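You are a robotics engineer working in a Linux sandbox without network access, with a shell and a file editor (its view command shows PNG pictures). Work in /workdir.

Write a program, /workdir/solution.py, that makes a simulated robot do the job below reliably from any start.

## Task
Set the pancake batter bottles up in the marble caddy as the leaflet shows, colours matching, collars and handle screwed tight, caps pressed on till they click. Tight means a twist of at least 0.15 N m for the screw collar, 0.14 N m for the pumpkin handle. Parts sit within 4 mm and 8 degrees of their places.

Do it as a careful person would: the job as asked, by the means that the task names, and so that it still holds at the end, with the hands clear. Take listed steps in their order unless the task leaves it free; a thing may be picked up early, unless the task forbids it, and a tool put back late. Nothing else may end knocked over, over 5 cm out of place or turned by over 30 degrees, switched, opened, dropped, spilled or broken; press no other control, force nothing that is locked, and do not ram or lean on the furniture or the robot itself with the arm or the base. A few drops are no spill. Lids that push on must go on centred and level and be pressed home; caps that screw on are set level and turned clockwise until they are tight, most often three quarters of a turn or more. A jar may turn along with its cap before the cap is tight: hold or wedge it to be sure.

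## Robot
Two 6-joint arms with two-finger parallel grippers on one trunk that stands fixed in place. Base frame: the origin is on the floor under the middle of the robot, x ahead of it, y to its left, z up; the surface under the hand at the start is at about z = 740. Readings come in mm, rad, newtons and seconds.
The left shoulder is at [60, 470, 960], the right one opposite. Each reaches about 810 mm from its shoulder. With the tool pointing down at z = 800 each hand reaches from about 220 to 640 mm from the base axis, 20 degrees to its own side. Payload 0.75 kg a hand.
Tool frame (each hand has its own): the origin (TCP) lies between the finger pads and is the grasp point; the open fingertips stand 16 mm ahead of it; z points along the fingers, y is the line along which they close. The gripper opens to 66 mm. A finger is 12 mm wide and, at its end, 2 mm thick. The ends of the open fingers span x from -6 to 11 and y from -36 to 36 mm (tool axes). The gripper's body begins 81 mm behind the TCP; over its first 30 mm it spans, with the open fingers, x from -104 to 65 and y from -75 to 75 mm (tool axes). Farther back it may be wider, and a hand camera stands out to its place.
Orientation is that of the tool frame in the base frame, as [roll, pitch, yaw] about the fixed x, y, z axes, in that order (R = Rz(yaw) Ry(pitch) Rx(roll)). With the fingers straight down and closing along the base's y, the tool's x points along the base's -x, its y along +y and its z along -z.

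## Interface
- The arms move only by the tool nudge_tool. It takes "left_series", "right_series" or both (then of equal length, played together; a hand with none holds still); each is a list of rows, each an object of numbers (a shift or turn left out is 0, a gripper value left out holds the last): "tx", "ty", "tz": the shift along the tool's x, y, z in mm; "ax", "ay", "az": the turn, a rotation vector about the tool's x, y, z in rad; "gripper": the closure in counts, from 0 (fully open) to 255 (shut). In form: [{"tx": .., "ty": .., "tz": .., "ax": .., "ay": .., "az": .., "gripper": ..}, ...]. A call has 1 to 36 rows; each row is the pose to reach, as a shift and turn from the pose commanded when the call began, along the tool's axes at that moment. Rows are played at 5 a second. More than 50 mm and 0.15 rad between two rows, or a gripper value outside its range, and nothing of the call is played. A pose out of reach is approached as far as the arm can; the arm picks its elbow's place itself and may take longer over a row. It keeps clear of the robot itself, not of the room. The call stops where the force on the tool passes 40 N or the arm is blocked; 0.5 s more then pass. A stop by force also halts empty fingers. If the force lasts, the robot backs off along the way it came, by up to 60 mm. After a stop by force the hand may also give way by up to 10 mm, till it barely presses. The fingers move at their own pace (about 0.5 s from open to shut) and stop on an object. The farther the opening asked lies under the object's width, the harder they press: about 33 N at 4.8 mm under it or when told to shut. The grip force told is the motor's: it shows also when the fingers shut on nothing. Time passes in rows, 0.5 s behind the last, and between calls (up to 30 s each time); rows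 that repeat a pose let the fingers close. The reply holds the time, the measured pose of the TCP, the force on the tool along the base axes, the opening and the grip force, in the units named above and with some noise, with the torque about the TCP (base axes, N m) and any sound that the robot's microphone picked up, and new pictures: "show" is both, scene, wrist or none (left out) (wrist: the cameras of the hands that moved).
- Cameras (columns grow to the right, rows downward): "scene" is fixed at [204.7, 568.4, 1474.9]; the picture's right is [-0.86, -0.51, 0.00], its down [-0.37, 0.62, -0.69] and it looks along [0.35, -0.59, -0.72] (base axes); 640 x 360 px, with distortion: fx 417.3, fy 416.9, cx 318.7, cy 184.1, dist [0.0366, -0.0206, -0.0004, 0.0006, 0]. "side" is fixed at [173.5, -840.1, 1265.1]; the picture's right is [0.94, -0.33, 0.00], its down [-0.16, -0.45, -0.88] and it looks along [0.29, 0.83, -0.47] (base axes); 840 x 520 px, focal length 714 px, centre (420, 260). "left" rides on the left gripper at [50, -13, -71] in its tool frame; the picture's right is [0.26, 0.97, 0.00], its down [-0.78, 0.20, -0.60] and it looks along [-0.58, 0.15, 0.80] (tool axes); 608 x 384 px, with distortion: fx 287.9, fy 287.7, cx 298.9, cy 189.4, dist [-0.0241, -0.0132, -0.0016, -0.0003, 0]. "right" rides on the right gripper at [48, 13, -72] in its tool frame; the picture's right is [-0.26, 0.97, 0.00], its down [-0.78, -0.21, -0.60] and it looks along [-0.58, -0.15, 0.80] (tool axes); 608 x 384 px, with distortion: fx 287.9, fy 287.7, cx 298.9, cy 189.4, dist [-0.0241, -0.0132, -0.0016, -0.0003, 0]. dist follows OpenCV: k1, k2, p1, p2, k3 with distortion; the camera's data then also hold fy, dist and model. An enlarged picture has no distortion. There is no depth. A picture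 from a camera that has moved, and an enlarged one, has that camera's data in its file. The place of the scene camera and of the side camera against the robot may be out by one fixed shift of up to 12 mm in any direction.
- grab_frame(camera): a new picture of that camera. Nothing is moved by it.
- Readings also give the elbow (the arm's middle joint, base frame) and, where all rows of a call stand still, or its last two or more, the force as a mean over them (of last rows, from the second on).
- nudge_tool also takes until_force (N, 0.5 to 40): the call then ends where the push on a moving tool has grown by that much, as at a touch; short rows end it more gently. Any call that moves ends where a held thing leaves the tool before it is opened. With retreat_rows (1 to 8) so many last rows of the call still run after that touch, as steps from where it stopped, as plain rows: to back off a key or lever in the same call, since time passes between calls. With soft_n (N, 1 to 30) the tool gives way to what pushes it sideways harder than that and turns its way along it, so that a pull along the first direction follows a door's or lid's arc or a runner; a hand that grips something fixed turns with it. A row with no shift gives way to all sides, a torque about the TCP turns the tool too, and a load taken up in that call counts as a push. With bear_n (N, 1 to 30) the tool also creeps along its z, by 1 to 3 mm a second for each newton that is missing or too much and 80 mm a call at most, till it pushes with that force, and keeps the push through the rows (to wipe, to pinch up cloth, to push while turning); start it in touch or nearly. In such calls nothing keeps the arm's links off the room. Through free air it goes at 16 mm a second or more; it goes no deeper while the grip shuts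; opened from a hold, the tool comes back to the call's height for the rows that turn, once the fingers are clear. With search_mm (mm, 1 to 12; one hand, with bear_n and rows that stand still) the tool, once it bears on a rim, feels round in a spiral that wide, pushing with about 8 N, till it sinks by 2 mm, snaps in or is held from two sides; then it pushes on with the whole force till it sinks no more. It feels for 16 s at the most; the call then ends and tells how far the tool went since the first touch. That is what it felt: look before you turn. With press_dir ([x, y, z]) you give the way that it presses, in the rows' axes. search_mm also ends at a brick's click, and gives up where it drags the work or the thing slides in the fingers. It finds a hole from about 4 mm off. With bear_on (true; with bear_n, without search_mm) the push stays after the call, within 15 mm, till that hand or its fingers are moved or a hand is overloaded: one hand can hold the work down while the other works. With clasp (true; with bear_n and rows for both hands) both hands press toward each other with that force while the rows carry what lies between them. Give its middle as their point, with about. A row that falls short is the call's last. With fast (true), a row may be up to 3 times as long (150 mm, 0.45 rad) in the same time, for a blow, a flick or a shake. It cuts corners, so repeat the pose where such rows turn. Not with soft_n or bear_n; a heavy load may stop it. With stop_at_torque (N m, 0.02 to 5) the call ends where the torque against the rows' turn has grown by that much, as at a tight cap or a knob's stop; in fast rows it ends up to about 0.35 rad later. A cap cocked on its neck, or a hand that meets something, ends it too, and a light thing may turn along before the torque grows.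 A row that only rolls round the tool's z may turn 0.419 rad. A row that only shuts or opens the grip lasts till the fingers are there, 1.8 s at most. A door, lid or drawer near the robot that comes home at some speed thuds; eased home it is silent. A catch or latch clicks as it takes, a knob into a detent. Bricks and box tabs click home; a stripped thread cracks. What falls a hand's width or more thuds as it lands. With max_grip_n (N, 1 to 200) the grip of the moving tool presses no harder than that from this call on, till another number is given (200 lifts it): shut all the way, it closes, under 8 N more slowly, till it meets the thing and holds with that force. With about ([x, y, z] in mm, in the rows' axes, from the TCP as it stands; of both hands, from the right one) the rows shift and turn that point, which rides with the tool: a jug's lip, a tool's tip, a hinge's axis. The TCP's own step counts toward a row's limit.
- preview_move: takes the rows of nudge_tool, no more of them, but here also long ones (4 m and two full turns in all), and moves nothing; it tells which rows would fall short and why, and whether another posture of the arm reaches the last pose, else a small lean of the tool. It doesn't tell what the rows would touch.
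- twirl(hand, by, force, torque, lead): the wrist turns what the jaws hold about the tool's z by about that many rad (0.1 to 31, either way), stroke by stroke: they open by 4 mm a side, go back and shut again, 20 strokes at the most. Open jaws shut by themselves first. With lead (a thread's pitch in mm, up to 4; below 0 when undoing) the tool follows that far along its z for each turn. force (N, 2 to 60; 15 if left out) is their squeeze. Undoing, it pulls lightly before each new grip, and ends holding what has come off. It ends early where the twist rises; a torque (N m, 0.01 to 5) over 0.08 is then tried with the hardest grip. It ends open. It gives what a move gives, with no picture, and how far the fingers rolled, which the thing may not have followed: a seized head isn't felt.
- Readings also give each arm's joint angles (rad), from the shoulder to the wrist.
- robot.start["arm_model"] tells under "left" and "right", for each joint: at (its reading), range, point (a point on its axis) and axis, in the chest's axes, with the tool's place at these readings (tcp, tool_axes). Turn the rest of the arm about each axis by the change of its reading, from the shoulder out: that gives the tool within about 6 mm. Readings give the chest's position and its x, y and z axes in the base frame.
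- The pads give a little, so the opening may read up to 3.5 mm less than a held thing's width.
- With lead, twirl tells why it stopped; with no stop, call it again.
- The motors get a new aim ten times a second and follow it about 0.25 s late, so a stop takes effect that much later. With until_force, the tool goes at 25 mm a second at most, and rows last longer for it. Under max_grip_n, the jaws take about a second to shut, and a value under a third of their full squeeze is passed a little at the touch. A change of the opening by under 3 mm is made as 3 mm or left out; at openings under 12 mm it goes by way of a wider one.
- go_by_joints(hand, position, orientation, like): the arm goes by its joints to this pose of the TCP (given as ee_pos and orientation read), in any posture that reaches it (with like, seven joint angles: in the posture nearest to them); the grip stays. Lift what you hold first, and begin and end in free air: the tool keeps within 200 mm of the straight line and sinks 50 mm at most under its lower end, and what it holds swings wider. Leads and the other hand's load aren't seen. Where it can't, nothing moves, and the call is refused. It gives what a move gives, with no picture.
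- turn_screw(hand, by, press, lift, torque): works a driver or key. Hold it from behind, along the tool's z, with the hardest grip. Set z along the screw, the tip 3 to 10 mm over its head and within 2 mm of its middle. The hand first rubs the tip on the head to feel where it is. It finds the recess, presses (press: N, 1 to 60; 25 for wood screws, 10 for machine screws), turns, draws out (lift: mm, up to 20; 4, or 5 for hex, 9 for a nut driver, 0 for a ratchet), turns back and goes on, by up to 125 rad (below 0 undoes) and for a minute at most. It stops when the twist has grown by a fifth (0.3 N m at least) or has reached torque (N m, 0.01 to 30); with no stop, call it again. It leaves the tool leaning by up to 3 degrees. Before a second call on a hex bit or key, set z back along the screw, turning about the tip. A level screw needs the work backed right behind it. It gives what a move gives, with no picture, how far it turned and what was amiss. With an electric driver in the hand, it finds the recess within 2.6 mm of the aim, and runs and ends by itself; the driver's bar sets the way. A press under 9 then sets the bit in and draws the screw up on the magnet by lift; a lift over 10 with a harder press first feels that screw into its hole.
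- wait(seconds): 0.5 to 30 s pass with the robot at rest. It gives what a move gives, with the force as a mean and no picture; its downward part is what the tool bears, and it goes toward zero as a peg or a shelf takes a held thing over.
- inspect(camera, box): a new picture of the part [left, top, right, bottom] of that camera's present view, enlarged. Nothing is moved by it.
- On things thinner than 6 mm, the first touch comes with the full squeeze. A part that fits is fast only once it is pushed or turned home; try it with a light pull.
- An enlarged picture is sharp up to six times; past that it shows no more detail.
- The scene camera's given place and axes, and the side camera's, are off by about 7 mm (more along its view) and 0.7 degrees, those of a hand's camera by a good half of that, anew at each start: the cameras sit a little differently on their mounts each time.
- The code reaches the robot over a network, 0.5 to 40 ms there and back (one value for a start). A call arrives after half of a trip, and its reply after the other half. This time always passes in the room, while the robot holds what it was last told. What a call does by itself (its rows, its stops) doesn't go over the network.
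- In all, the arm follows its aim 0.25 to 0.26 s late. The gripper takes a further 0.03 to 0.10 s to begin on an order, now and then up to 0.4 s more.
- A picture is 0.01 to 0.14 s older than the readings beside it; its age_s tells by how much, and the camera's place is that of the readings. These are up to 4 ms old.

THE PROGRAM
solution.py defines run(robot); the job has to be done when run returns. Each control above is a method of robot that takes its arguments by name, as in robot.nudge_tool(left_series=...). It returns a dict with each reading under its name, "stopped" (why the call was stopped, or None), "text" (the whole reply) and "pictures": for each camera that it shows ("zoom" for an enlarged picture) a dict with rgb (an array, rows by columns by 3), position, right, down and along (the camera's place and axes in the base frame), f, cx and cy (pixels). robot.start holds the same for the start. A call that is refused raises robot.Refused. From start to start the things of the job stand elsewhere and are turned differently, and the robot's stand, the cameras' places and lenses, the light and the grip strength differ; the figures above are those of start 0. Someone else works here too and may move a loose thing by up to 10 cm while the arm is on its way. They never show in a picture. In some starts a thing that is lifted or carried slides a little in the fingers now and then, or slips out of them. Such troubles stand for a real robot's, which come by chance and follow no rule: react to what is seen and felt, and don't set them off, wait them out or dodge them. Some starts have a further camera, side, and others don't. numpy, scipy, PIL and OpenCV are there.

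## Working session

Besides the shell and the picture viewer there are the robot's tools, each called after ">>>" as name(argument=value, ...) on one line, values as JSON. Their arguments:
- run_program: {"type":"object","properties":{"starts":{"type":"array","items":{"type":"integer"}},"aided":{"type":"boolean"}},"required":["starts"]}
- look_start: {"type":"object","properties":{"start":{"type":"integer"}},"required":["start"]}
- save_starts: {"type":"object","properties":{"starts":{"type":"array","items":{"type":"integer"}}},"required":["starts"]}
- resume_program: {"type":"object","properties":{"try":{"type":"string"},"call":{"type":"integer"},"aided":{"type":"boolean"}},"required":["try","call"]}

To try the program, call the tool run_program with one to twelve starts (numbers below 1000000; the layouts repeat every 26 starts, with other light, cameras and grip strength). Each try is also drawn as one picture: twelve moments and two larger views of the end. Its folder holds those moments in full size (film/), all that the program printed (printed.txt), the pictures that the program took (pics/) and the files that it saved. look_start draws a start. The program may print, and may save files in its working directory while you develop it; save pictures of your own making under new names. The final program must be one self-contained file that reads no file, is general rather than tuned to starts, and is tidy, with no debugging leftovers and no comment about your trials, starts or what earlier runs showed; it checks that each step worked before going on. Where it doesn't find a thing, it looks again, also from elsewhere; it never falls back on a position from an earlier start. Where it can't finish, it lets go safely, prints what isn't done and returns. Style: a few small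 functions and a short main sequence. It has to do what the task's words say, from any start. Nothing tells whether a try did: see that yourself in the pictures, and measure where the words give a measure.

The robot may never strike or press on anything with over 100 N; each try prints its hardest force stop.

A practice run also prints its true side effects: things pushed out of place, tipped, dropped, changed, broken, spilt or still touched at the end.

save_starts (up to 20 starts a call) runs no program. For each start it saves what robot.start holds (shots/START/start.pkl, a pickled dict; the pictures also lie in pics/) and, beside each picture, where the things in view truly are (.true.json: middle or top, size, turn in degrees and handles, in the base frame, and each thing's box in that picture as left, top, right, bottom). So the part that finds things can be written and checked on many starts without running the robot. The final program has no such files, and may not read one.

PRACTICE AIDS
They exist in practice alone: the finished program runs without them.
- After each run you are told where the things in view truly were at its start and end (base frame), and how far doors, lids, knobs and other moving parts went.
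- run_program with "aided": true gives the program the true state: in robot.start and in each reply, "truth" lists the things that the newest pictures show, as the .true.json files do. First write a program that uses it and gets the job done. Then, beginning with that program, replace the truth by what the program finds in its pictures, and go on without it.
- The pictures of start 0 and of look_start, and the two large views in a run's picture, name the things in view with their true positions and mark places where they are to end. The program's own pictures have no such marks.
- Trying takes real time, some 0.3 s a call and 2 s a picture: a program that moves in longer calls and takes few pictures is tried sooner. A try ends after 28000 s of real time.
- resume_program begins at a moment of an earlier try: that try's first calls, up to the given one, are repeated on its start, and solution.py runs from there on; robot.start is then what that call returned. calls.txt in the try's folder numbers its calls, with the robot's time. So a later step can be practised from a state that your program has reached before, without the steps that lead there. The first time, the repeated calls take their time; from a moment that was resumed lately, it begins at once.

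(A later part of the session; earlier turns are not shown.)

```bash
cd /workdir; cat src/10_geom.py src/20_arm.py src/25_shapes.py
```

```text
"""Sets up the pancake batter set: bottles, nozzles, collars, caps, then the handle.

Lengths are in mm and angles in rad, in the base frame. Poses are 4 x 4 matrices.
"""
import functools
import itertools
import re
from collections import namedtuple

import cv2
import numpy as np
from scipy.ndimage import gaussian_filter, maximum_filter
from scipy.spatial import ConvexHull, cKDTree
from scipy.spatial.transform import Rotation

TABLE = 740.0
UP = np.array([0.0, 0.0, 1.0])
DEG = np.pi / 180


class Failed(Exception):
    """A step did not work."""


# ---------------------------------------------------------------- poses

def dot(a, b):
    return sum(a[..., i] * b[..., i] for i in range(a.shape[-1]))


def unit(v):
    return v / np.sqrt(dot(v, v))[..., None]


def shift(x=0.0, y=0.0, z=0.0):
    pose = np.eye(4)
    pose[:3, 3] = x, y, z
    return pose


def turn(axis, angle):
    """Turn about the x, y or z axis (0, 1, 2); an array of angles gives an array of poses."""
    pose = np.tile(np.eye(4), np.shape(angle) + (1, 1))
    i, j = (axis + 1) % 3, (axis + 2) % 3
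    pose[..., i, i] = pose[..., j, j] = np.cos(angle)
    pose[..., j, i], pose[..., i, j] = np.sin(angle), -np.sin(angle)
    return pose


def as_pose(step):
    """The pose made of a shift and a rotation vector."""
    pose = shift(*step[:3])
    pose[:3, :3] = Rotation.from_rotvec(step[3:]).as_matrix()
    return pose


def as_step(pose):
    return np.r_[pose[:3, 3], Rotation.from_matrix(pose[:3, :3]).as_rotvec()]


def carry(pose, points):
    return points @ np.swapaxes(pose[..., :3, :3], -1, -2) + pose[..., None, :3, 3]


def between(a, b, share):
    return a @ as_pose(as_step(np.linalg.inv(a) @ b) * share)


def pointing(heading, tilt):
    """Fingers down, leaning by tilt toward heading, closing level, the camera underneath."""
    return turn(2, heading) @ turn(1, np.pi - tilt)


def about(point, pose):
    """The motion of a pose, taken about this point."""
    return shift(*point) @ pose @ shift(*-point)


def lean(pose):
    return np.arccos(np.clip(pose[2, 2], -1, 1))


def spin(pose):
    return np.arctan2(pose[1, 0] - pose[0, 1], pose[0, 0] + pose[1, 1])


# ---------------------------------------------------------------- arms

UPPER_ARM, FOREARM, HAND_LENGTH = np.array([60.0, 0.0, 300.0]), 300.0, 199.7
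JOINT_LOW = np.array([-2.9, -1.6, 0.42, -2.8, 0.2, -2.8])
JOINT_HIGH = np.array([2.9, 1.19, 2.85, 2.8, 2.05, 2.8])
STIFFNESS = np.array([43.0, 265.0, 227.0, 10.4, 37.0, 10.4])
LEAD = np.array([0.9, 0.7, 0.8, 0.9, 0.9, 0.9])
WRIST = [3, 4, 5]
ROW_KEYS = ("tx", "ty", "tz", "ax", "ay", "az")
OPEN = 66.0


def links(shoulder, q):
    """Poses of the elbow, the wrist and the tool at the joint angles q."""
    q = np.moveaxis(q, -1, 0)
    elbow = shift(*shoulder) @ turn(2, q[0]) @ turn(1, q[1]) @ shift(*UPPER_ARM)
    wrist = elbow @ turn(1, q[2]) @ shift(z=FOREARM)
    return elbow, wrist, wrist @ turn(2, q[3]) @ turn(1, q[4]) @ turn(2, q[5]) @ shift(z=HAND_LENGTH)


def joints_for(shoulder, tool):
    """Joint angles (elbow up, wrist bent down) of tool poses; NaN where out of reach."""
    reach = tool[..., :3, 3] - HAND_LENGTH * tool[..., :3, 2] - shoulder
    span, upper = np.linalg.norm(reach, axis=-1), np.linalg.norm(UPPER_ARM)
    waist, slope = np.arctan2(reach[..., 1], reach[..., 0]), np.arccos(reach[..., 2] / span)
    with np.errstate(invalid="ignore"):
        lift = slope - np.arccos((upper ** 2 + span ** 2 - FOREARM ** 2) / (2 * upper * span))
        fore = slope + np.arccos((FOREARM ** 2 + span ** 2 - upper ** 2) / (2 * FOREARM * span))
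    lift = lift - np.arctan2(UPPER_ARM[0], UPPER_ARM[2])
    m = turn(1, -fore) @ turn(2, -waist) @ tool
    return np.stack([waist, lift, fore - lift, np.arctan2(m[..., 1, 2], m[..., 0, 2]),
                     np.arccos(np.clip(m[..., 2, 2], -1, 1)), np.arctan2(m[..., 2, 1], -m[..., 2, 0])], -1)


class Arm:
    """One arm. q holds the joint angles as read, aim the commanded ones, zero the encoders' errors."""

    def __init__(self, robot, name):
        self.robot, self.name, self.side = robot, name, 1 if name == "left" else -1
        self.shoulder = np.add(robot.start["chest position"], robot.start["arm_model"][name]["point"][1])
        self.zero, self.mount, self.stand = np.zeros(6), np.eye(4), np.eye(4)
        self.held, self.grasp, self.clicked = None, None, False
        self.read(robot.start)
        self.aim = self.q - self.sag(self.q)
        self.eye = np.linalg.inv(self.forward(self.q)) @ camera_pose(robot.start["pictures"][name])

    def forward(self, q):
        return self.stand @ links(self.shoulder, q)[2]

    def solve(self, tool):
        """The readings at which the tool truly has this pose."""
        return joints_for(self.shoulder, np.linalg.inv(self.stand) @ tool) - self.zero

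    @property
    def tool(self):
        return self.forward(self.q + self.zero)

    @property
    def tip(self):
        """The foot of what is held, else the TCP, in the tool's axes."""
        return self.grasp[:3, 3] if self.held else np.zeros(3)

    def read(self, reply):
        get = lambda key: np.array(reply[f"{self.name}_{key}"], float)
        told = shift(*get("ee_pos"))
        told[:3, :3] = Rotation.from_euler("xyz", get("orientation")).as_matrix()
        coarse = np.delete(get("joint angles"), 2) * [-self.side, 1, 1, -self.side, 1, -self.side]
        step = np.r_[as_step(np.linalg.inv(self.forward(coarse)) @ self.stand @ told), np.zeros(6)]
        weight = 1 / np.repeat([0.1, 0.001, 0.003], [3, 3, 6])
        self.q = coarse + np.linalg.lstsq(np.r_[self.jacobian(coarse), np.eye(6)] * weight[:, None], step * weight)[0]
        self.force, self.torque = get("force"), get("ft_torque")
        self.width, self.squeeze = float(get("grip_width")), float(get("finger_force"))

    def jacobian(self, q):
        """The tool's motion, in its own axes, for a turn of each joint."""
        moved = np.linalg.inv(self.forward(q)) @ self.forward(q + 1e-5 * np.eye(6))
        return np.array([as_step(m) for m in moved]).T / 1e-5

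    def sag(self, q):
        """How far the joints hang off their aim under the arm's weight."""
        elbow, wrist, tool = (np.hypot(*(link[:2, 3] - self.shoulder[:2])) for link in links(self.shoulder, q))
        return np.array([0, 2.6e-5 * (elbow + wrist) + 1.0e-5 * tool, 0.007, 0, 0.004, 0])

    def slack(self, q):
        """How far the joints trail their aim by friction."""
        return np.array([0.004, 0.55 * self.sag(q)[1], 0.008, 0.003, 0.003, 0.005])

    def aims(self, path):
        """The aims that lead the joints along the path in spite of sag and friction."""
        at, lead, aims = self.q, np.zeros(6), []
        for q in path:
            moves = np.abs(q - at) > 0.001
            at, lead = np.where(moves, q, at), np.where(moves, np.sign(q - at), lead)
            aims.append(q - self.sag(q) + LEAD * lead * self.slack(q))
        return aims

    def rows(self, aims, width=None):
        back = np.linalg.inv(self.forward(self.aim))
        grip = {} if width is None else {"gripper": round(255 * (1 - width / OPEN))}
        return [dict(zip(ROW_KEYS, as_step(back @ self.forward(aim)).tolist()), **grip) for aim in aims]

    def rest_aim(self, travel):
        """After a free move, the readings tell where the aim must lie."""
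        centre, slack = self.q - self.sag(self.q), self.slack(self.q)
        lead = np.clip(self.aim - centre, -1.3 * slack, 1.3 * slack)
        self.aim = centre + np.where(np.abs(travel) > 0.01, (lead + np.sign(travel) * slack) / 2, lead)

    def play(self, aims, width=None, **options):
        """Plays the aims as rows, and tells whether a twist stopped them."""
        for i in range(0, len(aims), 36):
            reply = self.robot.nudge_tool(**{self.name + "_series": self.rows(aims[i:i + 36], width)}, **options)
            self.read(reply)
            self.clicked |= bool(re.search("heard.*(snap|click)", reply["text"]))
            self.aim = self.q - self.sag(self.q) if reply["stopped"] else aims[i:i + 36][-1]
            if reply["stopped"]:
                if "stop_at_torque" in options and re.search("torque|twist|N m", reply["stopped"]):
                    return True
                raise Failed(f"the {self.name} arm was stopped: {reply['stopped']}")
        return False

    def sweep(self, start, goal, mm=40, rad=0.12):
        """Joint angles on the straight way from start to goal, a row apart."""
        fine = self.forward(np.linspace(start, goal, 9))
        steps = np.array([as_step(s) for s in np.linalg.inv(fine[:-1]) @ fine[1:]])
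        count = 8 * max(np.linalg.norm(steps[:, :3], axis=1).max() / mm, np.linalg.norm(steps[:, 3:], axis=1).max() / rad,
                        np.abs(goal - start).max() / 1.6)
        return list(np.linspace(start, goal, int(count) + 2)[1:])

    def line(self, start, goal, mm=20):
        """Joint angles that take the tool along a straight line, a row apart."""
        step = as_step(np.linalg.inv(start) @ goal)
        count = int(max(np.linalg.norm(step[:3]) / mm, np.linalg.norm(step[3:]) / 0.1)) + 1
        path = [self.solve(between(start, goal, (i + 1) / count)) for i in range(count)]
        if np.isnan(path).any():
            raise Failed(f"out of the {self.name} arm's reach")
        return path

    def shifted(self, move, joints):
        """The turn of these joints alone that shifts the tip by move (x, y and perhaps z) and turns the tool least."""
        step, jacobian = np.zeros(6), self.jacobian(self.q + self.zero)[:, joints]
        tip = self.tool[:3, :3] @ (jacobian[:3] + np.cross(jacobian[3:].T, self.tip).T)
        step[joints] = np.linalg.lstsq(np.r_[tip[:len(move)], 5 * jacobian[3:]], np.r_[move, 0, 0, 0])[0]
        return step

    def follow(self, path, width=None):
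        """Moves through free air, with the fingers first set to the width if one is given."""
        before = path[-2] if len(path) > 1 else self.q
        self.play([self.aim] * (width is not None) + self.aims(path + path[-1:]), width)
        self.rest_aim(path[-1] - before)

    def move(self, goal, width=None, mm=20):
        self.follow(self.line(self.tool, goal, mm), width)

    def settle(self, goal, across=0.5, height=2.0):
        """Brings the tip to where it is with the tool at the goal; the wrist, which sticks least, does the last of it."""
        for tries_left in range(10, 0, -1):
            miss = (goal - self.tool)[:3] @ np.r_[self.tip, 1]
            twist = np.linalg.norm(as_step(np.linalg.inv(self.tool) @ goal)[3:])
            if tries_left > 3 and (np.hypot(*miss[:2]) > 3 or abs(miss[2]) > height or twist > 1.3 * DEG):
                self.move(goal, mm=10)
            elif np.hypot(*miss[:2]) > across:
                self.follow([self.q + self.shifted(miss[:2], WRIST)])
            else:
                return

    def strain(self, q, force):
        """How far the aim has to lie beyond q for the tool to push down with this force."""
        torque = -force * (self.forward(q)[:3, :3] @ self.jacobian(q)[:3])[2] / 1000
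        return torque / STIFFNESS

    def relax(self):
        """Takes the strain off the arm."""
        self.play(list(np.linspace(self.aim, self.q - self.sag(self.q), 3)[1:]))

    def grip(self, width, force=200):
        self.play([self.aim], width, max_grip_n=force)


# ---------------------------------------------------------------- shapes

TONES = {"purple": (0.3, -1.0, 0.7), "green": (-0.4, 1.0, -0.6), "orange": (0.8, -0.3, -0.5), "dark": (-0.3, -0.3, -0.3)}
COLOURS = ("purple", "green", "orange")
POCKETS = {"purple": (58.0, 0.0), "green": (-29.0, -50.2), "orange": (-29.0, 50.2)}
DOTS = {"purple": (58.5, 36.8), "green": (-64.6, -35.1), "orange": (-64.6, 35.1)}

# grip: the height on its axis at which a part is gripped; width: its width there; past: how far the fingertips reach past.
# Heights of its foot in the caddy: home in the end, loose when just set on, lip where it can catch, over all beneath it.
# rests: the leans, in degrees, at which it can come to rest on the table.
Part = namedtuple("Part", "grip width past home loose lip over rests")
PARTS = {"bottle": Part(98.0, 27.0, 9.0, 8.0, 8.0, 35.0, 36.0, (0, 90)),
         "nozzle": Part(34.0, 8.0, 5.0, 110.0, 110.0, 118.0, 118.0, (0, 104)),
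         "collar": Part(15.0, 38.0, 7.0, 96.0, 103.0, 112.0, 148.0, (0, 90, 180)),
         "cap": Part(13.0, 16.0, 6.5, 136.3, 137.3, 148.0, 148.0, (0, 90)),
         "handle": Part(152.5, 41.0, 8.0, 35.0, 42.0, 50.0, 50.0, (85,)),
         "caddy": Part(*np.zeros(7), (0,))}


class Piece:
    """A convex piece of a thing; a flat one is a mark on it. tone names its colour, if it has a telling one."""

    def __init__(self, points, tone=None):
        self.points, self.tone = np.array(points, float), tone
        self.middle = self.points.mean(0)
        self.radius = np.linalg.norm(self.points - self.middle, axis=1).max()
        self.flat = np.ptp(self.points[:, 2]) < 0.01
        self.planes = None if self.flat else np.unique(ConvexHull(self.points).equations.round(4), axis=0)

    def hides(self, eye, points, margin):
        """Which of the points lie behind this piece, grown by the margin; all in its own axes."""
        start = self.planes @ np.r_[eye, 1] - margin
        slope = self.planes[:, :3] @ (points - eye).T + 1e-9
        reach = -start[:, None] / slope
        return np.where(slope < 0, reach, 0).max(0) < np.where(slope > 0, reach, 1).min(0).clip(None, 1)


def turned(*profile, at=(0.0, 0.0), sides=40):
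    """Points of a turned piece from its (radius, height) pairs."""
    angle = np.arange(sides) * 2 * np.pi / sides
    return np.concatenate([np.c_[at[0] + r * np.cos(angle), at[1] + r * np.sin(angle), np.full(sides, z)] for r, z in profile])


def square(half, corner, z, at=(0.0, 0.0)):
    points = turned((corner, z), sides=20) @ turn(2, np.pi / 20)[:3, :3]
    points[:, :2] += np.sign(points[:, :2]) * (half - corner) + at
    return points


def pieces_of(kind, colour):
    if kind == "bottle":
        return [Piece(np.r_[square(21, 5, 0), square(22, 6, 2), square(22, 6, 74), turned((14, 86))], colour),
                Piece(turned((13.5, 86), (13.5, 102))), Piece(turned((8.2, 102), (8.2, 108), (6.2, 110)))]
    if kind == "nozzle":
        return [Piece(turned((13, 0), (13, 2))), Piece(turned((10.5, 2), (10.5, 11), (6, 26))),
                Piece(turned((4, 26), (4, 37), (3, 38)))]
    if kind == "collar":
        return [Piece(turned((19, 0), (19, 18), (18, 20)), colour), Piece(turned((11.2, 20))), Piece(turned((14.5, 0)))]
    if kind == "cap":
        return [Piece(turned((8, 0), (8, 17), (6, 21)), colour)]
    if kind == "handle":
        bulge = [(20.7 * np.cos(a), 152.5 + 17.7 * np.sin(a)) for a in np.linspace(-1.25, 1.25, 9)]
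        return [Piece(turned(*bulge), "orange"), Piece(turned((8, 0), (8, 136)), "dark")]
    return [Piece(turned((99.6, 0), (99.6, 35), sides=90)), Piece(turned((3.9, 35), (3.9, 48.5), (2.7, 50))),
            *(Piece(square(22.5, 0.1, 33.8, at), "dark") for at in POCKETS.values()),
            *(Piece(turned((6, 35.5), at=at), colour) for colour, at in DOTS.items())]


class Thing:
    """A thing of the set. Its z is its own axis, from the middle of its foot. seat is its pose in the caddy, once there."""

    def __init__(self, kind, colour=None, pose=None):
        self.kind, self.colour, self.pose, self.seat = kind, colour, pose, None
        self.part, self.pieces = PARTS[kind], pieces_of(kind, colour)
        self.score, self.missed_at = 0.0, np.zeros(3)

    @property
    def points(self):
        return np.concatenate([piece.points for piece in self.pieces])

    @property
    def pivot(self):
        return self.pose[:3, 3] + self.part.grip * self.pose[:3, 2]

    def step(self, step):
        """Shifts the thing, and turns it about the point where it is gripped."""
        self.pose = about(self.pivot, as_pose(step)) @ self.pose

    def __str__(self):
        return f"{self.colour or ''} {self.kind}".strip()


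def joined(first, *rest):
    """One thing made of several that stand on each other."""
    whole = Thing(first.kind, first.colour, first.pose)
    whole.pieces += [Piece(carry(np.linalg.inv(first.pose) @ t.pose, p.points), p.tone) for t in rest for p in t.pieces]
    return whole


def solids_of(things):
    return [(piece, thing.pose) for thing in things for piece in thing.pieces if not piece.flat]


def columns(things):
    """Things as upright columns (x, y, radius, top) that hold them."""
    found = []
    for piece, pose in solids_of(things):
        points, along = carry(pose, piece.points), piece.points[:, 2]
        count = 1 + int(np.ptp(along) * np.sin(lean(pose)) / 15)
        middles = carry(pose, np.outer(along.min() + np.ptp(along) * (np.arange(count) + 0.5) / count, UP))
        radius = np.linalg.norm(points[:, None, :2] - middles[:, :2], axis=2).min(1).max()
        found += [(*middle[:2], radius, points[:, 2].max()) for middle in middles]
    return np.reshape(found, (-1, 4))


def clearance(points, blocks):
    """The least gap between each set of points and the columns."""
    gap = np.full(points.shape[:-2], 100.0)
    low, high = points.min(-2), points.max(-2)
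    for x, y, radius, top in blocks:
        near = (np.maximum(low[..., :2] - (x, y), (x, y) - high[..., :2]).max(-1) < radius + 40) & (low[..., 2] < top + 40)
        if near.any():
            some = points[near]
            own = np.maximum(np.hypot(some[..., 0] - x, some[..., 1] - y) - radius, some[..., 2] - top)
            gap[near] = np.minimum(gap[near], own.min(-1))
    return gap


FINGER = Piece([(-3, 0, 16), (9, 0, 16), (-3, 2, 16), (9, 2, 16), (31, 0, -50), (31, 22, -50), (-25, 0, -50), (-25, 22, -50)])


def fingers(tool, width):
    return [(FINGER, tool @ np.diag([1, side, 1, 1]) @ shift(y=width / 2)) for side in (1, -1)]
```

```bash
cd /workdir; cat src/30_view.py src/40_calib.py src/50_fit.py src/55_find.py
```

```text
# ---------------------------------------------------------------- pictures

def camera_pose(picture):
    pose = shift(*picture["position"])
    pose[:3, :3] = Rotation.from_matrix(np.c_[picture["right"], picture["down"], picture["along"]]).as_matrix()
    return pose


@functools.lru_cache(40)
def blurred(view, width):
    return cv2.GaussianBlur(view.rgb.astype(np.float32), (0, 0), width)


class View:
    """A picture from a hand's camera, freed of distortion."""

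    def __init__(self, arm, picture, arms):
        self.arm, self.hands = arm, {a: (a.q, a.width) for a in (arm, *arms)}
        self.on_tool = np.linalg.inv(arm.forward(arm.q)) @ arm.stand @ camera_pose(picture)
        self.focal = np.array([picture["f"], picture.get("fy", picture["f"])])
        self.centre = np.array([picture["cx"], picture["cy"]])
        self.rgb, self.drift = picture["rgb"], np.zeros(3)
        self.size = np.array(self.rgb.shape[1::-1])
        if "dist" in picture:
            lens = np.r_[np.c_[np.diag(self.focal), self.centre], [[0, 0, 1]]]
            self.rgb = cv2.undistort(self.rgb, lens, np.array(picture["dist"], float))
        self.place()

    def place(self):
        """Works out where the camera and the fingers were, by the arms' calibration."""
        tools = {arm: arm.forward(q + arm.zero) for arm, (q, _) in self.hands.items()}
        self.fingers = [f for arm, (_, width) in self.hands.items() for f in fingers(tools[arm], width)]
        self.pose = shift(*self.drift) @ tools[self.arm] @ self.arm.mount @ self.on_tool
        self.inverse, self.eye = np.linalg.inv(self.pose), self.pose[:3, 3]
        return self.pose

    def project(self, points):
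        seen = carry(self.inverse, points)
        return seen[..., :2] / np.maximum(seen[..., 2:], 1.0) * self.focal + self.centre

    def rays(self, pixels):
        """Directions of pixels in the camera's axes."""
        return unit(np.c_[(pixels - self.centre) / self.focal, np.ones(len(pixels))])

    def scale(self, point):
        """Pixels to a millimetre at this point."""
        return self.focal[0] / np.linalg.norm(point - self.eye)

    def blurred(self, width):
        return blurred(self, np.exp(round(3 * np.log(width)) / 3))

    def clear(self, things=()):
        """A mask of what the hand's own fingers and these things leave free."""
        mask = np.ones(self.rgb.shape[:2], np.uint8)
        for margin, solids in ((9, self.fingers[:2]), (3, solids_of(things))):
            for piece, pose in solids:
                cv2.fillConvexPoly(mask, cv2.convexHull(self.project(carry(pose, piece.points)).astype(np.int32)), 0)
            mask = cv2.erode(mask, np.ones((2 * margin + 1,) * 2))
        return mask

    def shows(self, points, solids=()):
        """Which points are in the picture, and behind no finger and none of the solids."""
        seen = (np.abs(self.project(points) - self.size / 2) < self.size / 2 - 5).all(-1)
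        ways = unit(points - self.eye)
        for margin, group in ((1.5, self.fingers), (-0.15, solids)):
            for piece, pose in group:
                middle = pose[:3, :3] @ piece.middle + pose[:3, 3] - self.eye
                near = seen & (middle @ middle - (ways @ middle) ** 2 < (piece.radius + 3) ** 2)
                if near.any():
                    own = carry(np.linalg.inv(pose), np.r_[[self.eye], points[near]])
                    seen[near] = ~piece.hides(own[0], own[1:], margin)
        return seen


# ---------------------------------------------------------------- calibration

def features(view):
    grey = cv2.cvtColor(view.rgb, cv2.COLOR_RGB2GRAY)
    keys, words = cv2.SIFT_create(1200, contrastThreshold=0.02).detectAndCompute(grey, view.clear())
    if len(keys) < 20:
        return None
    return view.rays(np.array([key.pt for key in keys]) - 0.25), np.sqrt(words / words.sum(1, keepdims=True))


def matches(first, second):
    """The rays in which two views see the same spots."""
    likeness = first[1] @ second[1].T
    best, gap = likeness.argmax(1), 1 - np.partition(likeness, -2, axis=1)[:, -2:]
    sure = (gap[:, 1] < 0.6 * gap[:, 0]) & (likeness.argmax(0)[best] == np.arange(len(best)))
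    return np.stack([first[0][sure], second[0][best[sure]]], 1)


class Sightings:
    """Spots that two views have in common, as pairs of rays."""

    def __init__(self, views):
        found = [(i, spots) for i, spots in enumerate(map(features, views)) if spots]
        pairs = [((i, j), matches(a, b)) for (i, a), (j, b) in itertools.combinations(found, 2)]
        pairs = [(pair, rays) for pair, rays in pairs if len(rays) >= 12]
        if len(pairs) < len(views):
            raise Failed("the pictures have too little in common")
        self.views, self.rays = views, np.concatenate([rays for _, rays in pairs])
        self.index = np.concatenate([np.tile(pair, (len(rays), 1)) for pair, rays in pairs])

    def lines(self):
        poses = np.array([view.place() for view in self.views])[self.index]
        return poses[..., :3, 3], np.einsum("nvij,nvj->nvi", poses[..., :3, :3], self.rays)

    def misses(self):
        """By how many pixels the two rays of each spot miss each other."""
        places, ways = self.lines()
        normals = np.cross(unit(places[:, :1] - places[:, 1:]), ways)
        return np.einsum("ni,ni->n", normals[:, 0], ways[:, 1]) / np.linalg.norm(normals, axis=(1, 2)) * self.views[0].focal[0]

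    def points(self):
        """Where the rays meet, for the spots that were seen from well apart and have neighbours."""
        places, ways = self.lines()
        normal = np.cross(ways[:, 0], ways[:, 1])
        far = np.einsum("ni,ni->n", np.cross(places[:, 1] - places[:, 0], ways[:, 1]), normal) / (normal ** 2).sum(1)
        good = (np.abs(self.misses()) < 0.5) & (np.linalg.norm(normal, axis=1) > 0.25) & (far > 120)
        points = (places[:, 0] + far[:, None] * ways[:, 0])[good]
        points = points[np.unique(points // 6, axis=0, return_index=True)[1]]
        return points[cKDTree(points).query_ball_point(points, 20, return_length=True) >= 5]


def calibrate(arms, sightings):
    """Finds the encoders' and the camera mounts' errors that make the views agree."""
    spread = np.tile(np.repeat([0.02, 0.05, 3.0, 0.008], 3), 2)

    def misses(x):
        for arm, errors in zip(arms, (x * spread).reshape(2, 12)):
            arm.zero, arm.mount = errors[:6], as_pose(errors[6:])
        return sightings.misses()

    x = np.zeros(24)
    for scale in np.geomspace(20, 0.3, 24):
        miss = misses(x)
        slope = np.array([misses(x + 1e-3 * e) - miss for e in np.eye(24)]) / 1e-3
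        weight = 0.1 / (scale ** 2 + miss ** 2)
        x = x - np.linalg.solve(slope * weight @ slope.T + np.eye(24), slope @ (weight * miss) + x)
    if np.median(np.abs(misses(x))) > 1:
        raise Failed("the cameras can't be brought to agree")


# ---------------------------------------------------------------- fitting shapes to pictures

def outline(thing, view, others=(), spacing=1.5):
    """The thing's edges as the view would show them: points, their outward normals in the picture, and tones."""
    found, solids = [], solids_of([thing, *others])
    for piece in thing.pieces:
        corners = carry(thing.pose, piece.points)
        pixels = view.project(corners)
        ring = cv2.convexHull(pixels.astype(np.float32), returnPoints=False)[:, 0]
        corners, sides = corners[np.r_[ring, ring[0]]], np.diff(pixels[np.r_[ring, ring[0]]], axis=0)
        way = np.r_[0, np.cumsum(np.linalg.norm(sides, axis=1) + 1e-6)]
        stops = np.arange(0.1, way[-1], max(spacing * view.scale(corners[0]), way[-1] / 100, 2))
        points = np.stack([np.interp(stops, way, c) for c in corners.T], 1)
        normals = unit(sides[np.searchsorted(way, stops) - 1] + 1e-9) @ [[0, -1], [1, 0]]
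        outward = piece.flat * (1 if piece.middle[2] > 1 else -1)
        found.append(np.c_[points, normals, np.tile((*TONES.get(piece.tone, (0, 0, 0)), outward), (len(stops), 1))])
    found = np.concatenate(found)
    lifted = found[:, :3] + 2 * found[:, 8:] * thing.pose[:3, 2]
    return np.split(found[view.shows(lifted, solids), :8], [3, 5], axis=1)


def contrast(picture, pixels, normals, tones):
    """How clearly an edge with these normals, and this tone inside it, runs through the pixels."""
    def rise(way):
        inner, outer = (np.add(pixels, side * way, dtype=np.float32) for side in (-0.7, 0.7))
        return cv2.remap(picture, inner, None, cv2.INTER_LINEAR) - cv2.remap(picture, outer, None, cv2.INTER_LINEAR)

    across, along, tones = rise(normals), rise(normals @ [[0, 1], [-1, 0]]), tones.astype(np.float32)
    return np.where(tones.any(-1), dot(across, tones) - 0.5 * np.abs(dot(along, tones)),
                    (np.sqrt(dot(across, across)) - np.sqrt(dot(along, along))) / 1.7)


def slopes(thing, view, points):
    """How the points' pixels move with each of the six steps of the thing's pose."""
    axes = np.eye(3)[:, None]
    moves = np.concatenate([axes + 0 * points, np.cross(axes, points - thing.pivot)])
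    return np.moveaxis(view.project(points + 1e-3 * moves) - view.project(points), 0, -1) / 1e-3


def agreement(thing, views, others=(), steps=np.zeros((1, 6)), blur=0.5):
    """How much of the thing's outline the views bear out, for each small step of its pose."""
    total, count = np.zeros(len(steps)), 15
    for view in views:
        points, normals, tones = outline(thing, view, others, 3.0)
        if len(points) > 3:
            width = max(blur * view.scale(points[0]), 0.8)
            pixels = view.project(points) + (slopes(thing, view, points) @ steps.T).transpose(2, 0, 1)
            total += np.tanh(contrast(view.blurred(width), pixels, normals, tones) * width / 6).sum(1)
            count += len(points)
    return total / count


def search(thing, views, doubt, others=()):
    """Tries many poses within the doubt, ever more finely, and keeps the one that agrees best."""
    draws = np.random.default_rng(0).normal(size=(4, 1000, 6))
    draws[:, 0] = 0
    for draw, share in zip(draws, (1.0, 0.6, 0.3, 0.15)):
        steps = draw * share * doubt
        scores = agreement(thing, views, others, steps, max(0.3 * share * max(doubt[:3]), 0.4))
        thing.step(steps[np.argmax(scores - 0.005 * (draw ** 2).sum(1))])


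def edges_near(view, pixels, normals, tones, near):
    """How far along its normal each pixel lies from an edge, and how clear that edge is."""
    scan, width = np.linspace(-2.5, 2.5, 21) * near, max(near / 3, 0.8)
    edge = contrast(view.blurred(width), pixels + scan[:, None, None] * normals, normals, tones) * width
    peak = (edge[1:-1] > edge[:-2]) & (edge[1:-1] >= edge[2:])
    clear = peak * np.tanh(edge[1:-1].clip(0) / 10) * np.exp(-0.5 * (scan[1:-1, None] / near) ** 2)
    best, each = clear.argmax(0), np.arange(len(pixels))
    low, top, high = (edge[best + i, each] for i in range(3))
    fine = np.clip((high - low) / np.maximum(4 * top - 2 * low - 2 * high, 1e-6), -1, 1)
    return scan[best + 1] + (scan[1] - scan[0]) * fine, clear[best, each]


def refine(thing, views, doubt, others=()):
    """Moves the thing's outline onto the edges nearby."""
    moved, prior = np.zeros(6), np.maximum(doubt, 1e-5) ** -2.0
    for reach in (1.2, 0.8, 0.5, 0.35, 0.3):
        normal, pull = np.diag(prior), -moved * prior
        for view in views:
            points, normals, tones = outline(thing, view, others)
            if len(points) > 3:
                scale = view.scale(points[0])
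                miss, clear = edges_near(view, view.project(points), normals, tones, max(reach * scale, 0.8))
                rows = np.einsum("ni,nij->nj", normals, slopes(thing, view, points))
                weight = clear / (1 + (0.4 * scale) ** 2)
                normal, pull = normal + rows.T * weight @ rows, pull + rows.T @ (weight * miss)
        step = np.linalg.solve(normal, pull)
        moved += step
        thing.step(step)


def fit(thing, views, doubt, others=()):
    """Fits the thing's pose to the views; doubt holds how far it may be off in each of the six steps."""
    search(thing, views, np.array(doubt), others)
    refine(thing, views, np.array(doubt), others)
    return agreement(thing, views, others)[0]


def register(view, landmark, others):
    """Shifts the view's camera so that it shows the landmark where it is known to be."""
    known = landmark.pose
    if len(outline(landmark, view, others, 3.0)[0]) < 30:
        return 0.0
    score = fit(landmark, [view], (2, 2, 1.5, 0, 0, 0), others)
    view.drift, landmark.pose = (known - landmark.pose)[:3, 3], known
    view.place()
    return score


# ---------------------------------------------------------------- finding things

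HUES = {"purple": (0.5, 0.86), "green": (-0.45, -0.89), "orange": (0.6, -0.8)}
CELL, SURE_SCORE = 4.0, 0.38
GRID = np.stack(np.meshgrid(np.arange(180, 900, CELL), np.arange(-680, 680, CELL), indexing="ij"), -1)
LAYERS = np.array([10.0, 22.0, 35.0, 55.0, 75.0, 95.0])


def marks(view, known):
    """For each pixel: whether it has each of the colours, whether there are edges about it, whether it shows the room."""
    picture, clear = np.log(view.blurred(1.0) + 8), view.clear(known)
    chroma = picture[..., ::2] - picture[..., 1:2]
    chroma -= np.median(chroma[clear > 0], axis=0)
    least = np.maximum(0.9 * np.linalg.norm(chroma, axis=2), 0.3)
    span = cv2.morphologyEx(picture.mean(2), cv2.MORPH_GRADIENT, np.ones((5, 5)))
    busy = cv2.GaussianBlur(np.minimum(span / 0.25, 1), (0, 0), 2)
    return [(mark * clear).astype(np.float32) for mark in (*(chroma @ hue > least for hue in HUES.values()), busy, 1)]


def votes(views, known):
    """For each colour and for edges: the share of the views that show it at each place of each layer over the table."""
    total = np.zeros((5, len(LAYERS), *GRID.shape[:2]))
    for view in views:
        found = marks(view, known)
        for i, height in enumerate(LAYERS):
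            points = np.dstack([GRID, np.full(GRID.shape[:2], TABLE + height)])
            pixels = view.project(points).astype(np.float32)
            weight = 200 / np.linalg.norm(points - view.eye, axis=2)
            total[:, i] += [weight * cv2.remap(mark, pixels, None, cv2.INTER_LINEAR) for mark in found]
    return dict(zip((*HUES, "busy"), total[:4] / (total[4] + 0.3)))


def likely_spots(thing, shares, blocks):
    """The free places that look most like the thing in colour and size."""
    if thing.kind == "caddy":
        far = np.hypot(*np.mgrid[-32:33, -32:33]) * CELL
        ring = np.exp(-((far - 99) / 5) ** 2) - 0.85 * np.exp(-((far - 116) / 5) ** 2)
        score = cv2.filter2D(shares["busy"][2], -1, ring)
    elif thing.kind == "nozzle":
        share = shares["busy"][:2].mean(0)
        score = gaussian_filter(share, 3) - gaussian_filter(share, 8)
    else:
        size = np.ptp(thing.pieces[0].points[:, 0]) / CELL
        share = shares[thing.pieces[0].tone][:2 if thing.kind in ("bottle", "handle") else 1].mean(0)
        score = gaussian_filter(share ** 2, size / 4) - gaussian_filter(share ** 2, size / 1.5)
    peaks = (score == maximum_filter(score, 7)) & (score > 0)
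    spots = GRID[peaks][np.argsort(-score[peaks])]
    free = clearance(np.c_[spots, np.full(len(spots), TABLE)][:, None], blocks) > 0
    return spots[free][:8]


def resting_poses(thing, spot):
    """The ways in which the thing may rest on the table, with its main piece over the spot."""
    for tilt in thing.part.rests:
        tipped = turn(1, tilt * DEG) @ shift(z=-thing.pieces[0].middle[2])
        period = 360 if tilt % 180 or thing.kind == "caddy" else 90 if thing.kind == "bottle" else 1
        for heading in range(0, period, 10 if thing.kind in ("caddy", "handle") else 20):
            yield shift(*spot, TABLE - carry(tipped, thing.points)[:, 2].min()) @ turn(2, heading * DEG) @ tipped


def resting_doubt(thing, across, up):
    """How far the pose of a resting thing may be off."""
    round_ = np.sin(lean(thing.pose)) < 0.3 and thing.kind not in ("bottle", "caddy")
    tilt = 0.01 * across if thing.kind == "handle" else 0
    return across, across, up, tilt, tilt, 0 if round_ else across * min(1 / np.ptp(thing.points) * 3, 0.04)


def best_views(views, point, count):
    """The views that show the point largest."""
    return sorted((v for v in views if v.shows(point[None])[0]), key=lambda v: -v.scale(point))[:count]


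def try_spot(thing, spot, views, others):
    """The two likeliest ways in which the thing rests at the spot, each with how well the views bear it out."""
    draws, near, tried = np.random.default_rng(0).normal(size=(200, 6)), best_views(views, np.r_[spot, TABLE + 20], 6), []
    for thing.pose in resting_poses(thing, spot):
        steps = draws * resting_doubt(thing, 4, 2)
        scores = agreement(thing, near, (), steps, 2.0)
        thing.step(steps[scores.argmax()])
        tried.append((scores.max() + 0.1 * (lean(thing.pose) < 0.3), thing.pose))
    for _, thing.pose in sorted(tried, key=lambda pair: -pair[0])[:2]:
        score = fit(thing, best_views(views, thing.pivot + 20 * UP, 12), resting_doubt(thing, 3, 2), others)
        score -= 0.1 * (np.linalg.norm(thing.pose[:3, 3] - thing.missed_at) < 15)
        yield score * (clearance(carry(thing.pose, thing.pieces[0].middle[None]), columns(others)) > 0), thing.pose


def find(thing, views, shares, others):
    """Puts the thing where the views bear it out best, if they do so anywhere."""
    found = [(0.0, shift())]
    for spot in likely_spots(thing, shares, columns(others)):
        found += try_spot(thing, spot, views, others)
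        if max(score for score, _ in found) > (0.45 if thing.kind == "nozzle" else 0.65):
            break
    thing.score, pose = max(found, key=lambda pair: pair[0] + 0.04 * pair[1][2, 2])
    thing.pose = pose if thing.score > SURE_SCORE else None


def clutter(shares, points, things):
    """Columns for all else on the table: what is coloured, and what has a pattern, like the leaflet."""
    coloured = np.cumprod(sum(shares[colour] for colour in HUES) > 0.6, axis=0).sum(0)
    points = np.r_[points, np.c_[GRID[coloured > 0], TABLE + 10 + LAYERS[coloured[coloured > 0] - 1]]]
    inside = ((points[:, :2] > GRID[10, 0]) & (points[:, :2] < GRID[-1, -1])).all(1) & (points[:, 2] > TABLE + 15)
    points = points[inside & (clearance(points[:, None], columns(things) + (0, 0, 10, 10)) > 0)]
    points = points[np.argsort(-points[:, 2])]
    points = points[np.unique(points[:, :2] // 12, axis=0, return_index=True)[1]]
    return np.c_[points[:, :2], np.full(len(points), 12), points[:, 2] + 5]
```

```bash
cd /workdir; cat src/60_plan.py src/70_cell.py
```

```text
# ---------------------------------------------------------------- planning

HEADINGS = np.arange(0, 360, 5) * DEG
SLANTS = np.arange(-120, 136, 5) * DEG
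HOVER = 45.0

Transfer = namedtuple("Transfer", "ease arm slant heading end_heading")


def grasp(part, heading, slant):
    """The tool's pose in the axes of a part that it grips."""
    return shift(z=part.grip) @ pointing(heading, slant) @ shift(x=-2, z=part.past - 16)


def opening(part):
    return part.width + (20 if part.width < 35 else 14)


def hand_points(arm, width):
    """Points on the outside of a hand, in the tool's axes."""
    finger = [(x, width / 2 + y, 16 - 66 * t) for t in np.linspace(0, 1, 7) for x, y in
              ((8 + 23 * t, 0), (8 + 23 * t, 2 + 20 * t), (-3 - 22 * t, 2 + 20 * t))]
    finger += [(28, width / 2 + y, -68) for y in (0, 15, 30)]
    rail = [(x, y, z) for x, z in ((28, -81), (28, -103), (-28, -81)) for y in np.linspace(-75, 75, 11)]
    camera = [(x, y - 13 * arm.side, z) for x, z in ((40, -76), (54, -68), (63, -80), (52, -90)) for y in (-8, 0, 8)]
    body = [(x, y, z) for x, z in ((-65, -81), (-104, -81), (-104, -135), (35, -130), (35, -170)) for y in (-22, 0, 22)]
    return np.array(finger + [(x, -y, z) for x, y, z in finger] + rail + camera + body)


def arm_points(arm, q):
    """Points on the outside of the hand and the forearm at these joint angles."""
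    _, wrist, tool = (arm.stand @ link for link in links(arm.shoulder, np.array(q) + arm.zero))
    forearm = turned(*((35, z) for z in np.arange(20, -FOREARM, -40)), sides=4)
    return np.concatenate([carry(tool, hand_points(arm, OPEN)), carry(wrist, forearm)], -2).reshape(-1, 3)


def freedom(arm, tools):
    """How far the joints are from their limits at these poses; below 0 where they can't be reached."""
    q = arm.solve(tools)
    return np.nan_to_num(np.minimum(q - JOINT_LOW, JOINT_HIGH - q).min(-1), nan=-1.0)


def ease(arm, tools, width, blocks, rise=HOVER):
    """How comfortably the hand gets down to these poses: 1 is plenty of room, below 0 it can't."""
    room = np.minimum(freedom(arm, tools), freedom(arm, shift(z=rise) @ tools)) / 0.25
    able, hand = room > 0, hand_points(arm, width)
    points = carry(tools[able], hand)
    floor = np.where(hand[:, 2] > 0, 4 * (points[..., 2] - TABLE), points[..., 2] - TABLE)
    room[able] = np.minimum(room[able], (np.minimum(clearance(points, blocks), floor.min(-1)) - 4) / 12)
    return np.minimum(room, 1 + room / 20)


def grasp_ease(arm, thing, pose, blocks, rise=HOVER):
    """The ease of each grasp, by slant and heading, on the thing at this pose."""
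    tools = pose @ grasp(thing.part, HEADINGS, SLANTS[:, None])
    askew = np.maximum(np.abs(tools[..., 2, 1]) * (2 if thing.kind == "handle" else 8), 2 * tools[..., 2, 0])
    return np.minimum(ease(arm, tools, opening(thing.part), blocks, rise), 1.2 - askew)


def carry_ease(arm, tools, blocks):
    """The ease of these poses for the hand with what it holds."""
    room = clearance(carry(tools @ arm.grasp, arm.held.points[::5]), blocks) / 30
    return np.minimum(ease(arm, tools, opening(arm.held.part), blocks), room)


def best_transfer(thing, starts, ends):
    """The arm and grasp that serve best at both ends; starts and ends hold each arm's grasp_ease."""
    found, headings = [], HEADINGS.reshape(4 if thing.kind == "bottle" else len(HEADINGS), -1)
    for arm in starts:
        start, end = (table[arm].reshape(len(SLANTS), *headings.shape) for table in (starts, ends))
        both = np.minimum(start.max(1), end.max(1))
        i, j = np.unravel_index(np.argmax(both - 0.3 * np.abs(SLANTS[:, None] - 0.3)), both.shape)
        found.append(Transfer(both[i, j], arm, SLANTS[i], *(headings[table[i, :, j].argmax(), j] for table in (start, end))))
    return max(found, key=lambda way: way.ease - 0.3 * abs(way.slant - 0.3))


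def best_stroke(tables):
    """The arm and slant with the widest free swing round a part, the heading at which a clockwise stroke begins, and its swing."""
    found = []
    for (arm, table), steps in itertools.product(tables.items(), range(2, 15)):
        least = np.min([np.roll(table, -i, axis=1) for i in range(steps + 1)], axis=0)
        score = np.minimum(least, 0.05) * 40 + np.minimum(least, 0.7) + 0.7 * np.log(steps) - 0.3 * np.abs(SLANTS[:, None])
        i, j = np.unravel_index(score.argmax(), score.shape)
        found.append((score[i, j], least[i, j], arm, SLANTS[i], HEADINGS[j] + HEADINGS[steps], HEADINGS[steps]))
    _, least, *stroke = max(found, key=lambda each: each[0])
    if least < 0:
        raise Failed("no room to turn it")
    return stroke


def raised(arm, tool, height):
    """The pose lifted to this height, and drawn in where the arm could not reach it."""
    tool = shift(z=max(height - tool[2, 3], 0)) @ tool
    wrist = tool[:3, 3] - HAND_LENGTH * tool[:3, 2] - arm.shoulder
    excess = 1 - np.sqrt(595 ** 2 - wrist[2] ** 2) / np.hypot(*wrist[:2])
    return shift(*(-max(excess, 0) * wrist[:2])) @ tool


def route(arm, goal, blocks):
    """Joint angles that take the hand, and what it holds, to the goal over whatever stands between."""
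    points = hand_points(arm, arm.width if arm.held else OPEN)
    if arm.held:
        points = np.r_[points, carry(arm.grasp, arm.held.points[::5])]
    start, best = arm.tool, (0, None, None)
    for height in np.arange(min(start[2, 3], goal[2, 3]), 1100, 15):
        first, last = raised(arm, start, height), raised(arm, goal, height)
        swept = carry(arm.forward(np.linspace(arm.solve(first), arm.solve(last), 30) + arm.zero), points)
        gap = min(swept[..., 2].min() - TABLE, clearance(swept, blocks).min())
        if gap > best[0] + 1:
            best = gap, first, last
        if best[0] > 22:
            break
    _, first, last = best
    if first is None:
        raise Failed(f"no way there for the {arm.name} arm")
    return arm.line(start, first) + arm.sweep(arm.solve(first), arm.solve(last)) + arm.line(last, goal)


# ---------------------------------------------------------------- the work cell

# Survey poses of the left hand, mirrored for the right: x, y, z, then heading inward, tilt and roll in degrees.
SURVEY = [(270, 170, 1020, 25, -10, 0), (380, 140, 1000, 0, 5, 0), (440, 160, 930, 12, 35, 0), (480, 135, 920, 68, 38, 0),
          (490, 230, 960, 45, 15, 25), (560, 330, 960, 25, 15, -20), (560, 420, 970, -15, 10, 0), (420, 400, 940, 50, 30, 0),
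          (290, 420, 1020, 5, -5, 0), (250, 300, 1000, 70, 0, 0), (350, 260, 930, 20, 15, -45), (330, 200, 1060, 40, 15, 30)]
SURVEY_SHIFTS = [(-20, 30, 10, -15, 0, 0), (0, 0, 0, 0, 0, 0), (20, 15, 20, 10, 5, 0)]
PARK = (330, 400, 1000, 20, 10, 0)


def station(arm, x, y, z, heading, tilt, roll):
    return shift(x, arm.side * y, z) @ pointing(-arm.side * heading * DEG, tilt * DEG) @ turn(2, arm.side * roll * DEG)


class Cell:
    """The robot, and what it knows of the table."""

    def __init__(self, robot):
        self.robot, self.arms = robot, [Arm(robot, "left"), Arm(robot, "right")]
        self.caddy, self.clutter, self.watcher, self.surveys = Thing("caddy"), np.zeros((0, 4)), None, 0
        self.things = [self.caddy, *(Thing(kind, colour) for kind in ("bottle", "collar", "cap") for colour in COLOURS),
                       Thing("handle"), *(Thing("nozzle") for _ in COLOURS)]

    def other(self, arm):
        return self.arms[arm is self.arms[0]]

    def besides(self, *things):
        return [thing for thing in self.things if thing not in things and thing.pose is not None]

    def blocks(self, *without):
        return np.r_[columns(self.besides(*without)), self.clutter]

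    def stack(self, pose):
        """The parts that are set up at this place of the caddy."""
        return [t for t in self.things if t.seat is not None and np.hypot(*(t.pose - pose)[:2, 3]) < 15]

    def eases(self, thing, pose, rise=HOVER):
        blocks = self.blocks(thing, *self.stack(pose))
        return {arm: grasp_ease(arm, thing, pose, blocks, rise) for arm in self.arms}

    def go(self, arm, goal, width=None):
        """Moves through free air, well over the loose things too, as they may have been shifted."""
        loose = columns(t for t in self.besides(arm.held, self.caddy) if t.seat is None) + (0, 0, 100, -10)
        arm.follow(route(arm, goal, np.r_[self.blocks(arm.held), loose]), width)

    def park(self, arm):
        if np.linalg.norm((arm.tool - station(arm, *PARK))[:3, 3]) > 30:
            self.go(arm, station(arm, *PARK), OPEN)

    def survey(self):
        """Moves both hands through the survey poses, a little elsewhere each time, and gives the pictures from each."""
        views, self.surveys = [], self.surveys + 1
        for place in np.add(SURVEY, SURVEY_SHIFTS[self.surveys % len(SURVEY_SHIFTS)]):
            while min(clearance(carry(station(arm, *place), hand_points(arm, OPEN)), self.blocks()) for arm in self.arms) < 30:
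                place[2] += 10
            paths = [arm.sweep(arm.q, arm.solve(station(arm, *place))) for arm in self.arms]
            aims = [arm.aims(path + path[-1:] * (max(map(len, paths)) + 1 - len(path))) for arm, path in zip(self.arms, paths)]
            reply = self.robot.nudge_tool(**{arm.name + "_series": arm.rows(a) for arm, a in zip(self.arms, aims)}, show="wrist")
            for arm, path, a in zip(self.arms, paths, aims):
                arm.aim, travel = a[-1], path[-1] - arm.q
                arm.read(reply)
                arm.rest_aim(travel)
            views += [View(arm, reply["pictures"][arm.name], self.arms) for arm in self.arms]
        return views

    def level(self, views):
        """Corrects the arms' stand so that the things stand on a level table."""
        upright = [thing for thing in self.besides() if lean(thing.pose) < 0.1]
        feet, weight = np.array([thing.pose[:3, 3] for thing in upright]), np.ones(len(upright))
        rows = np.c_[feet[:, :2], weight]
        for _ in range(5):
            a, b, c = np.linalg.lstsq(rows * weight[:, None], feet[:, 2] * weight)[0]
            weight = 1 / np.hypot(1, rows @ (a, b, c) - feet[:, 2])
        stand = shift(z=TABLE) @ as_pose(np.r_[0, 0, 0, -b, a, 0]) @ shift(z=-c)
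        for arm in self.arms:
            arm.stand = stand
        for thing in self.besides():
            thing.pose = stand @ thing.pose
        for thing in upright:
            thing.pose = shift(*thing.pose[:2, 3], TABLE) @ turn(2, spin(thing.pose))
        for view in views:
            view.place()

    def locate(self, views):
        """Finds the things whose place is not known."""
        for _, group in itertools.groupby([t for t in self.things if t.pose is None], lambda thing: thing.kind):
            shares = votes(views, self.besides())
            for thing in group:
                find(thing, views, shares, self.besides(thing))

    def get_to_know(self):
        """Calibrates the arms, and finds the set and all else on the table."""
        views = self.survey()
        sightings = Sightings(views)
        calibrate(self.arms, sightings)
        self.locate(views)
        self.level(views)
        self.clutter = clutter(votes(views, self.besides()), sightings.points(), self.besides())

    def look_again(self):
        """Looks over the table, and finds anew what is no longer at its place."""
        views = self.survey()
        for thing in self.besides():
            if thing.seat is None:
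                near, missed = best_views(views, thing.pivot + 20 * UP, 12), (thing.pose[:3, 3] == thing.missed_at).all()
                score = fit(thing, near, resting_doubt(thing, 1.5, 0.5), self.besides(thing))
                if missed or score < max(0.7 * thing.score, SURE_SCORE):
                    thing.pose = None
            elif self.caddy.pose is not None:
                thing.pose = self.caddy.pose @ thing.seat
        self.locate(views)

    def find_all(self):
        """Looks again till the place of each thing is known."""
        for _ in range(3):
            if len(self.besides()) < len(self.things):
                self.look_again()
        for thing in self.things:
            if thing.pose is None:
                raise Failed(f"the {thing} is not to be found")

    def close_ups(self, arms, point, span):
        """An enlarged picture from each of the hands, span high around the point."""
        reply, views = self.robot.wait(seconds=0.5), []
        for arm in self.arms:
            arm.read(reply)
        for arm in arms:
            picture = self.robot.start["pictures"][arm.name]
            size = np.array(picture["rgb"].shape[1::-1])
            seen = carry(np.linalg.inv(arm.tool @ arm.mount @ arm.eye), point[None])[0]
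            half = size / 2 * np.clip(span * picture["f"] / seen[2] / size[1], 1 / 6, 1)
            middle = np.clip(seen[:2] / seen[2] * picture["f"] + [picture["cx"], picture["cy"]], half, size - half)
            zoom = self.robot.inspect(camera=arm.name, box=np.r_[middle - half, middle + half].round().astype(int).tolist())
            views.append(View(arm, zoom["pictures"]["zoom"], self.arms))
        return views

    def watch(self, arm, point, subjects, across):
        """Brings the idle hand's camera to a clear view of the subjects at the point, across the view from another eye."""
        self.watcher, worker = arm, self.other(arm)
        taken = cKDTree(np.concatenate([arm_points(worker, worker.q) + height * UP for height in (-40, 0, 35)]))
        gap = lambda q: taken.query(arm_points(arm, q))[0].min()
        heading, tilt, far = np.meshgrid(HEADINGS, np.arange(10, 60, 10) * DEG, (200, 250, 300))
        tools = pointing(heading.ravel(), tilt.ravel())
        ways = (tools @ arm.eye)[:, :3, :3] @ unit(np.array([0, -0.25, 1]))
        eyes = point - ways * far.ravel()[:, None]
        tools[:, :3, 3] += eyes - (tools @ arm.eye)[:, :3, 3]
        score = np.linalg.norm(np.cross(ways, unit(point - across)), axis=1) + 0.4 * np.hypot(*ways[:, :2].T) - far.ravel() / 1000
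        score = np.where(ease(arm, tools, OPEN, self.blocks() + (0, 0, 10, 10), 0) > 0.7, score, -9)
        score += np.minimum(clearance(np.linspace(point - 30 * ways, eyes, 30, axis=1), self.blocks(*subjects)), 15) / 15
        for tool in tools[np.argsort(-score)[:np.sum(score > -5)]]:
            if gap(arm.solve(tool)) > 50 and gap(arm.sweep(arm.solve(tool), arm.solve(station(arm, *PARK)))) > 45:
                path = route(arm, tool, self.blocks())
                if gap(path) > min(45, gap(arm.q) - 5):
                    return arm.follow(path, OPEN)
        raise Failed("no place to watch from")
```

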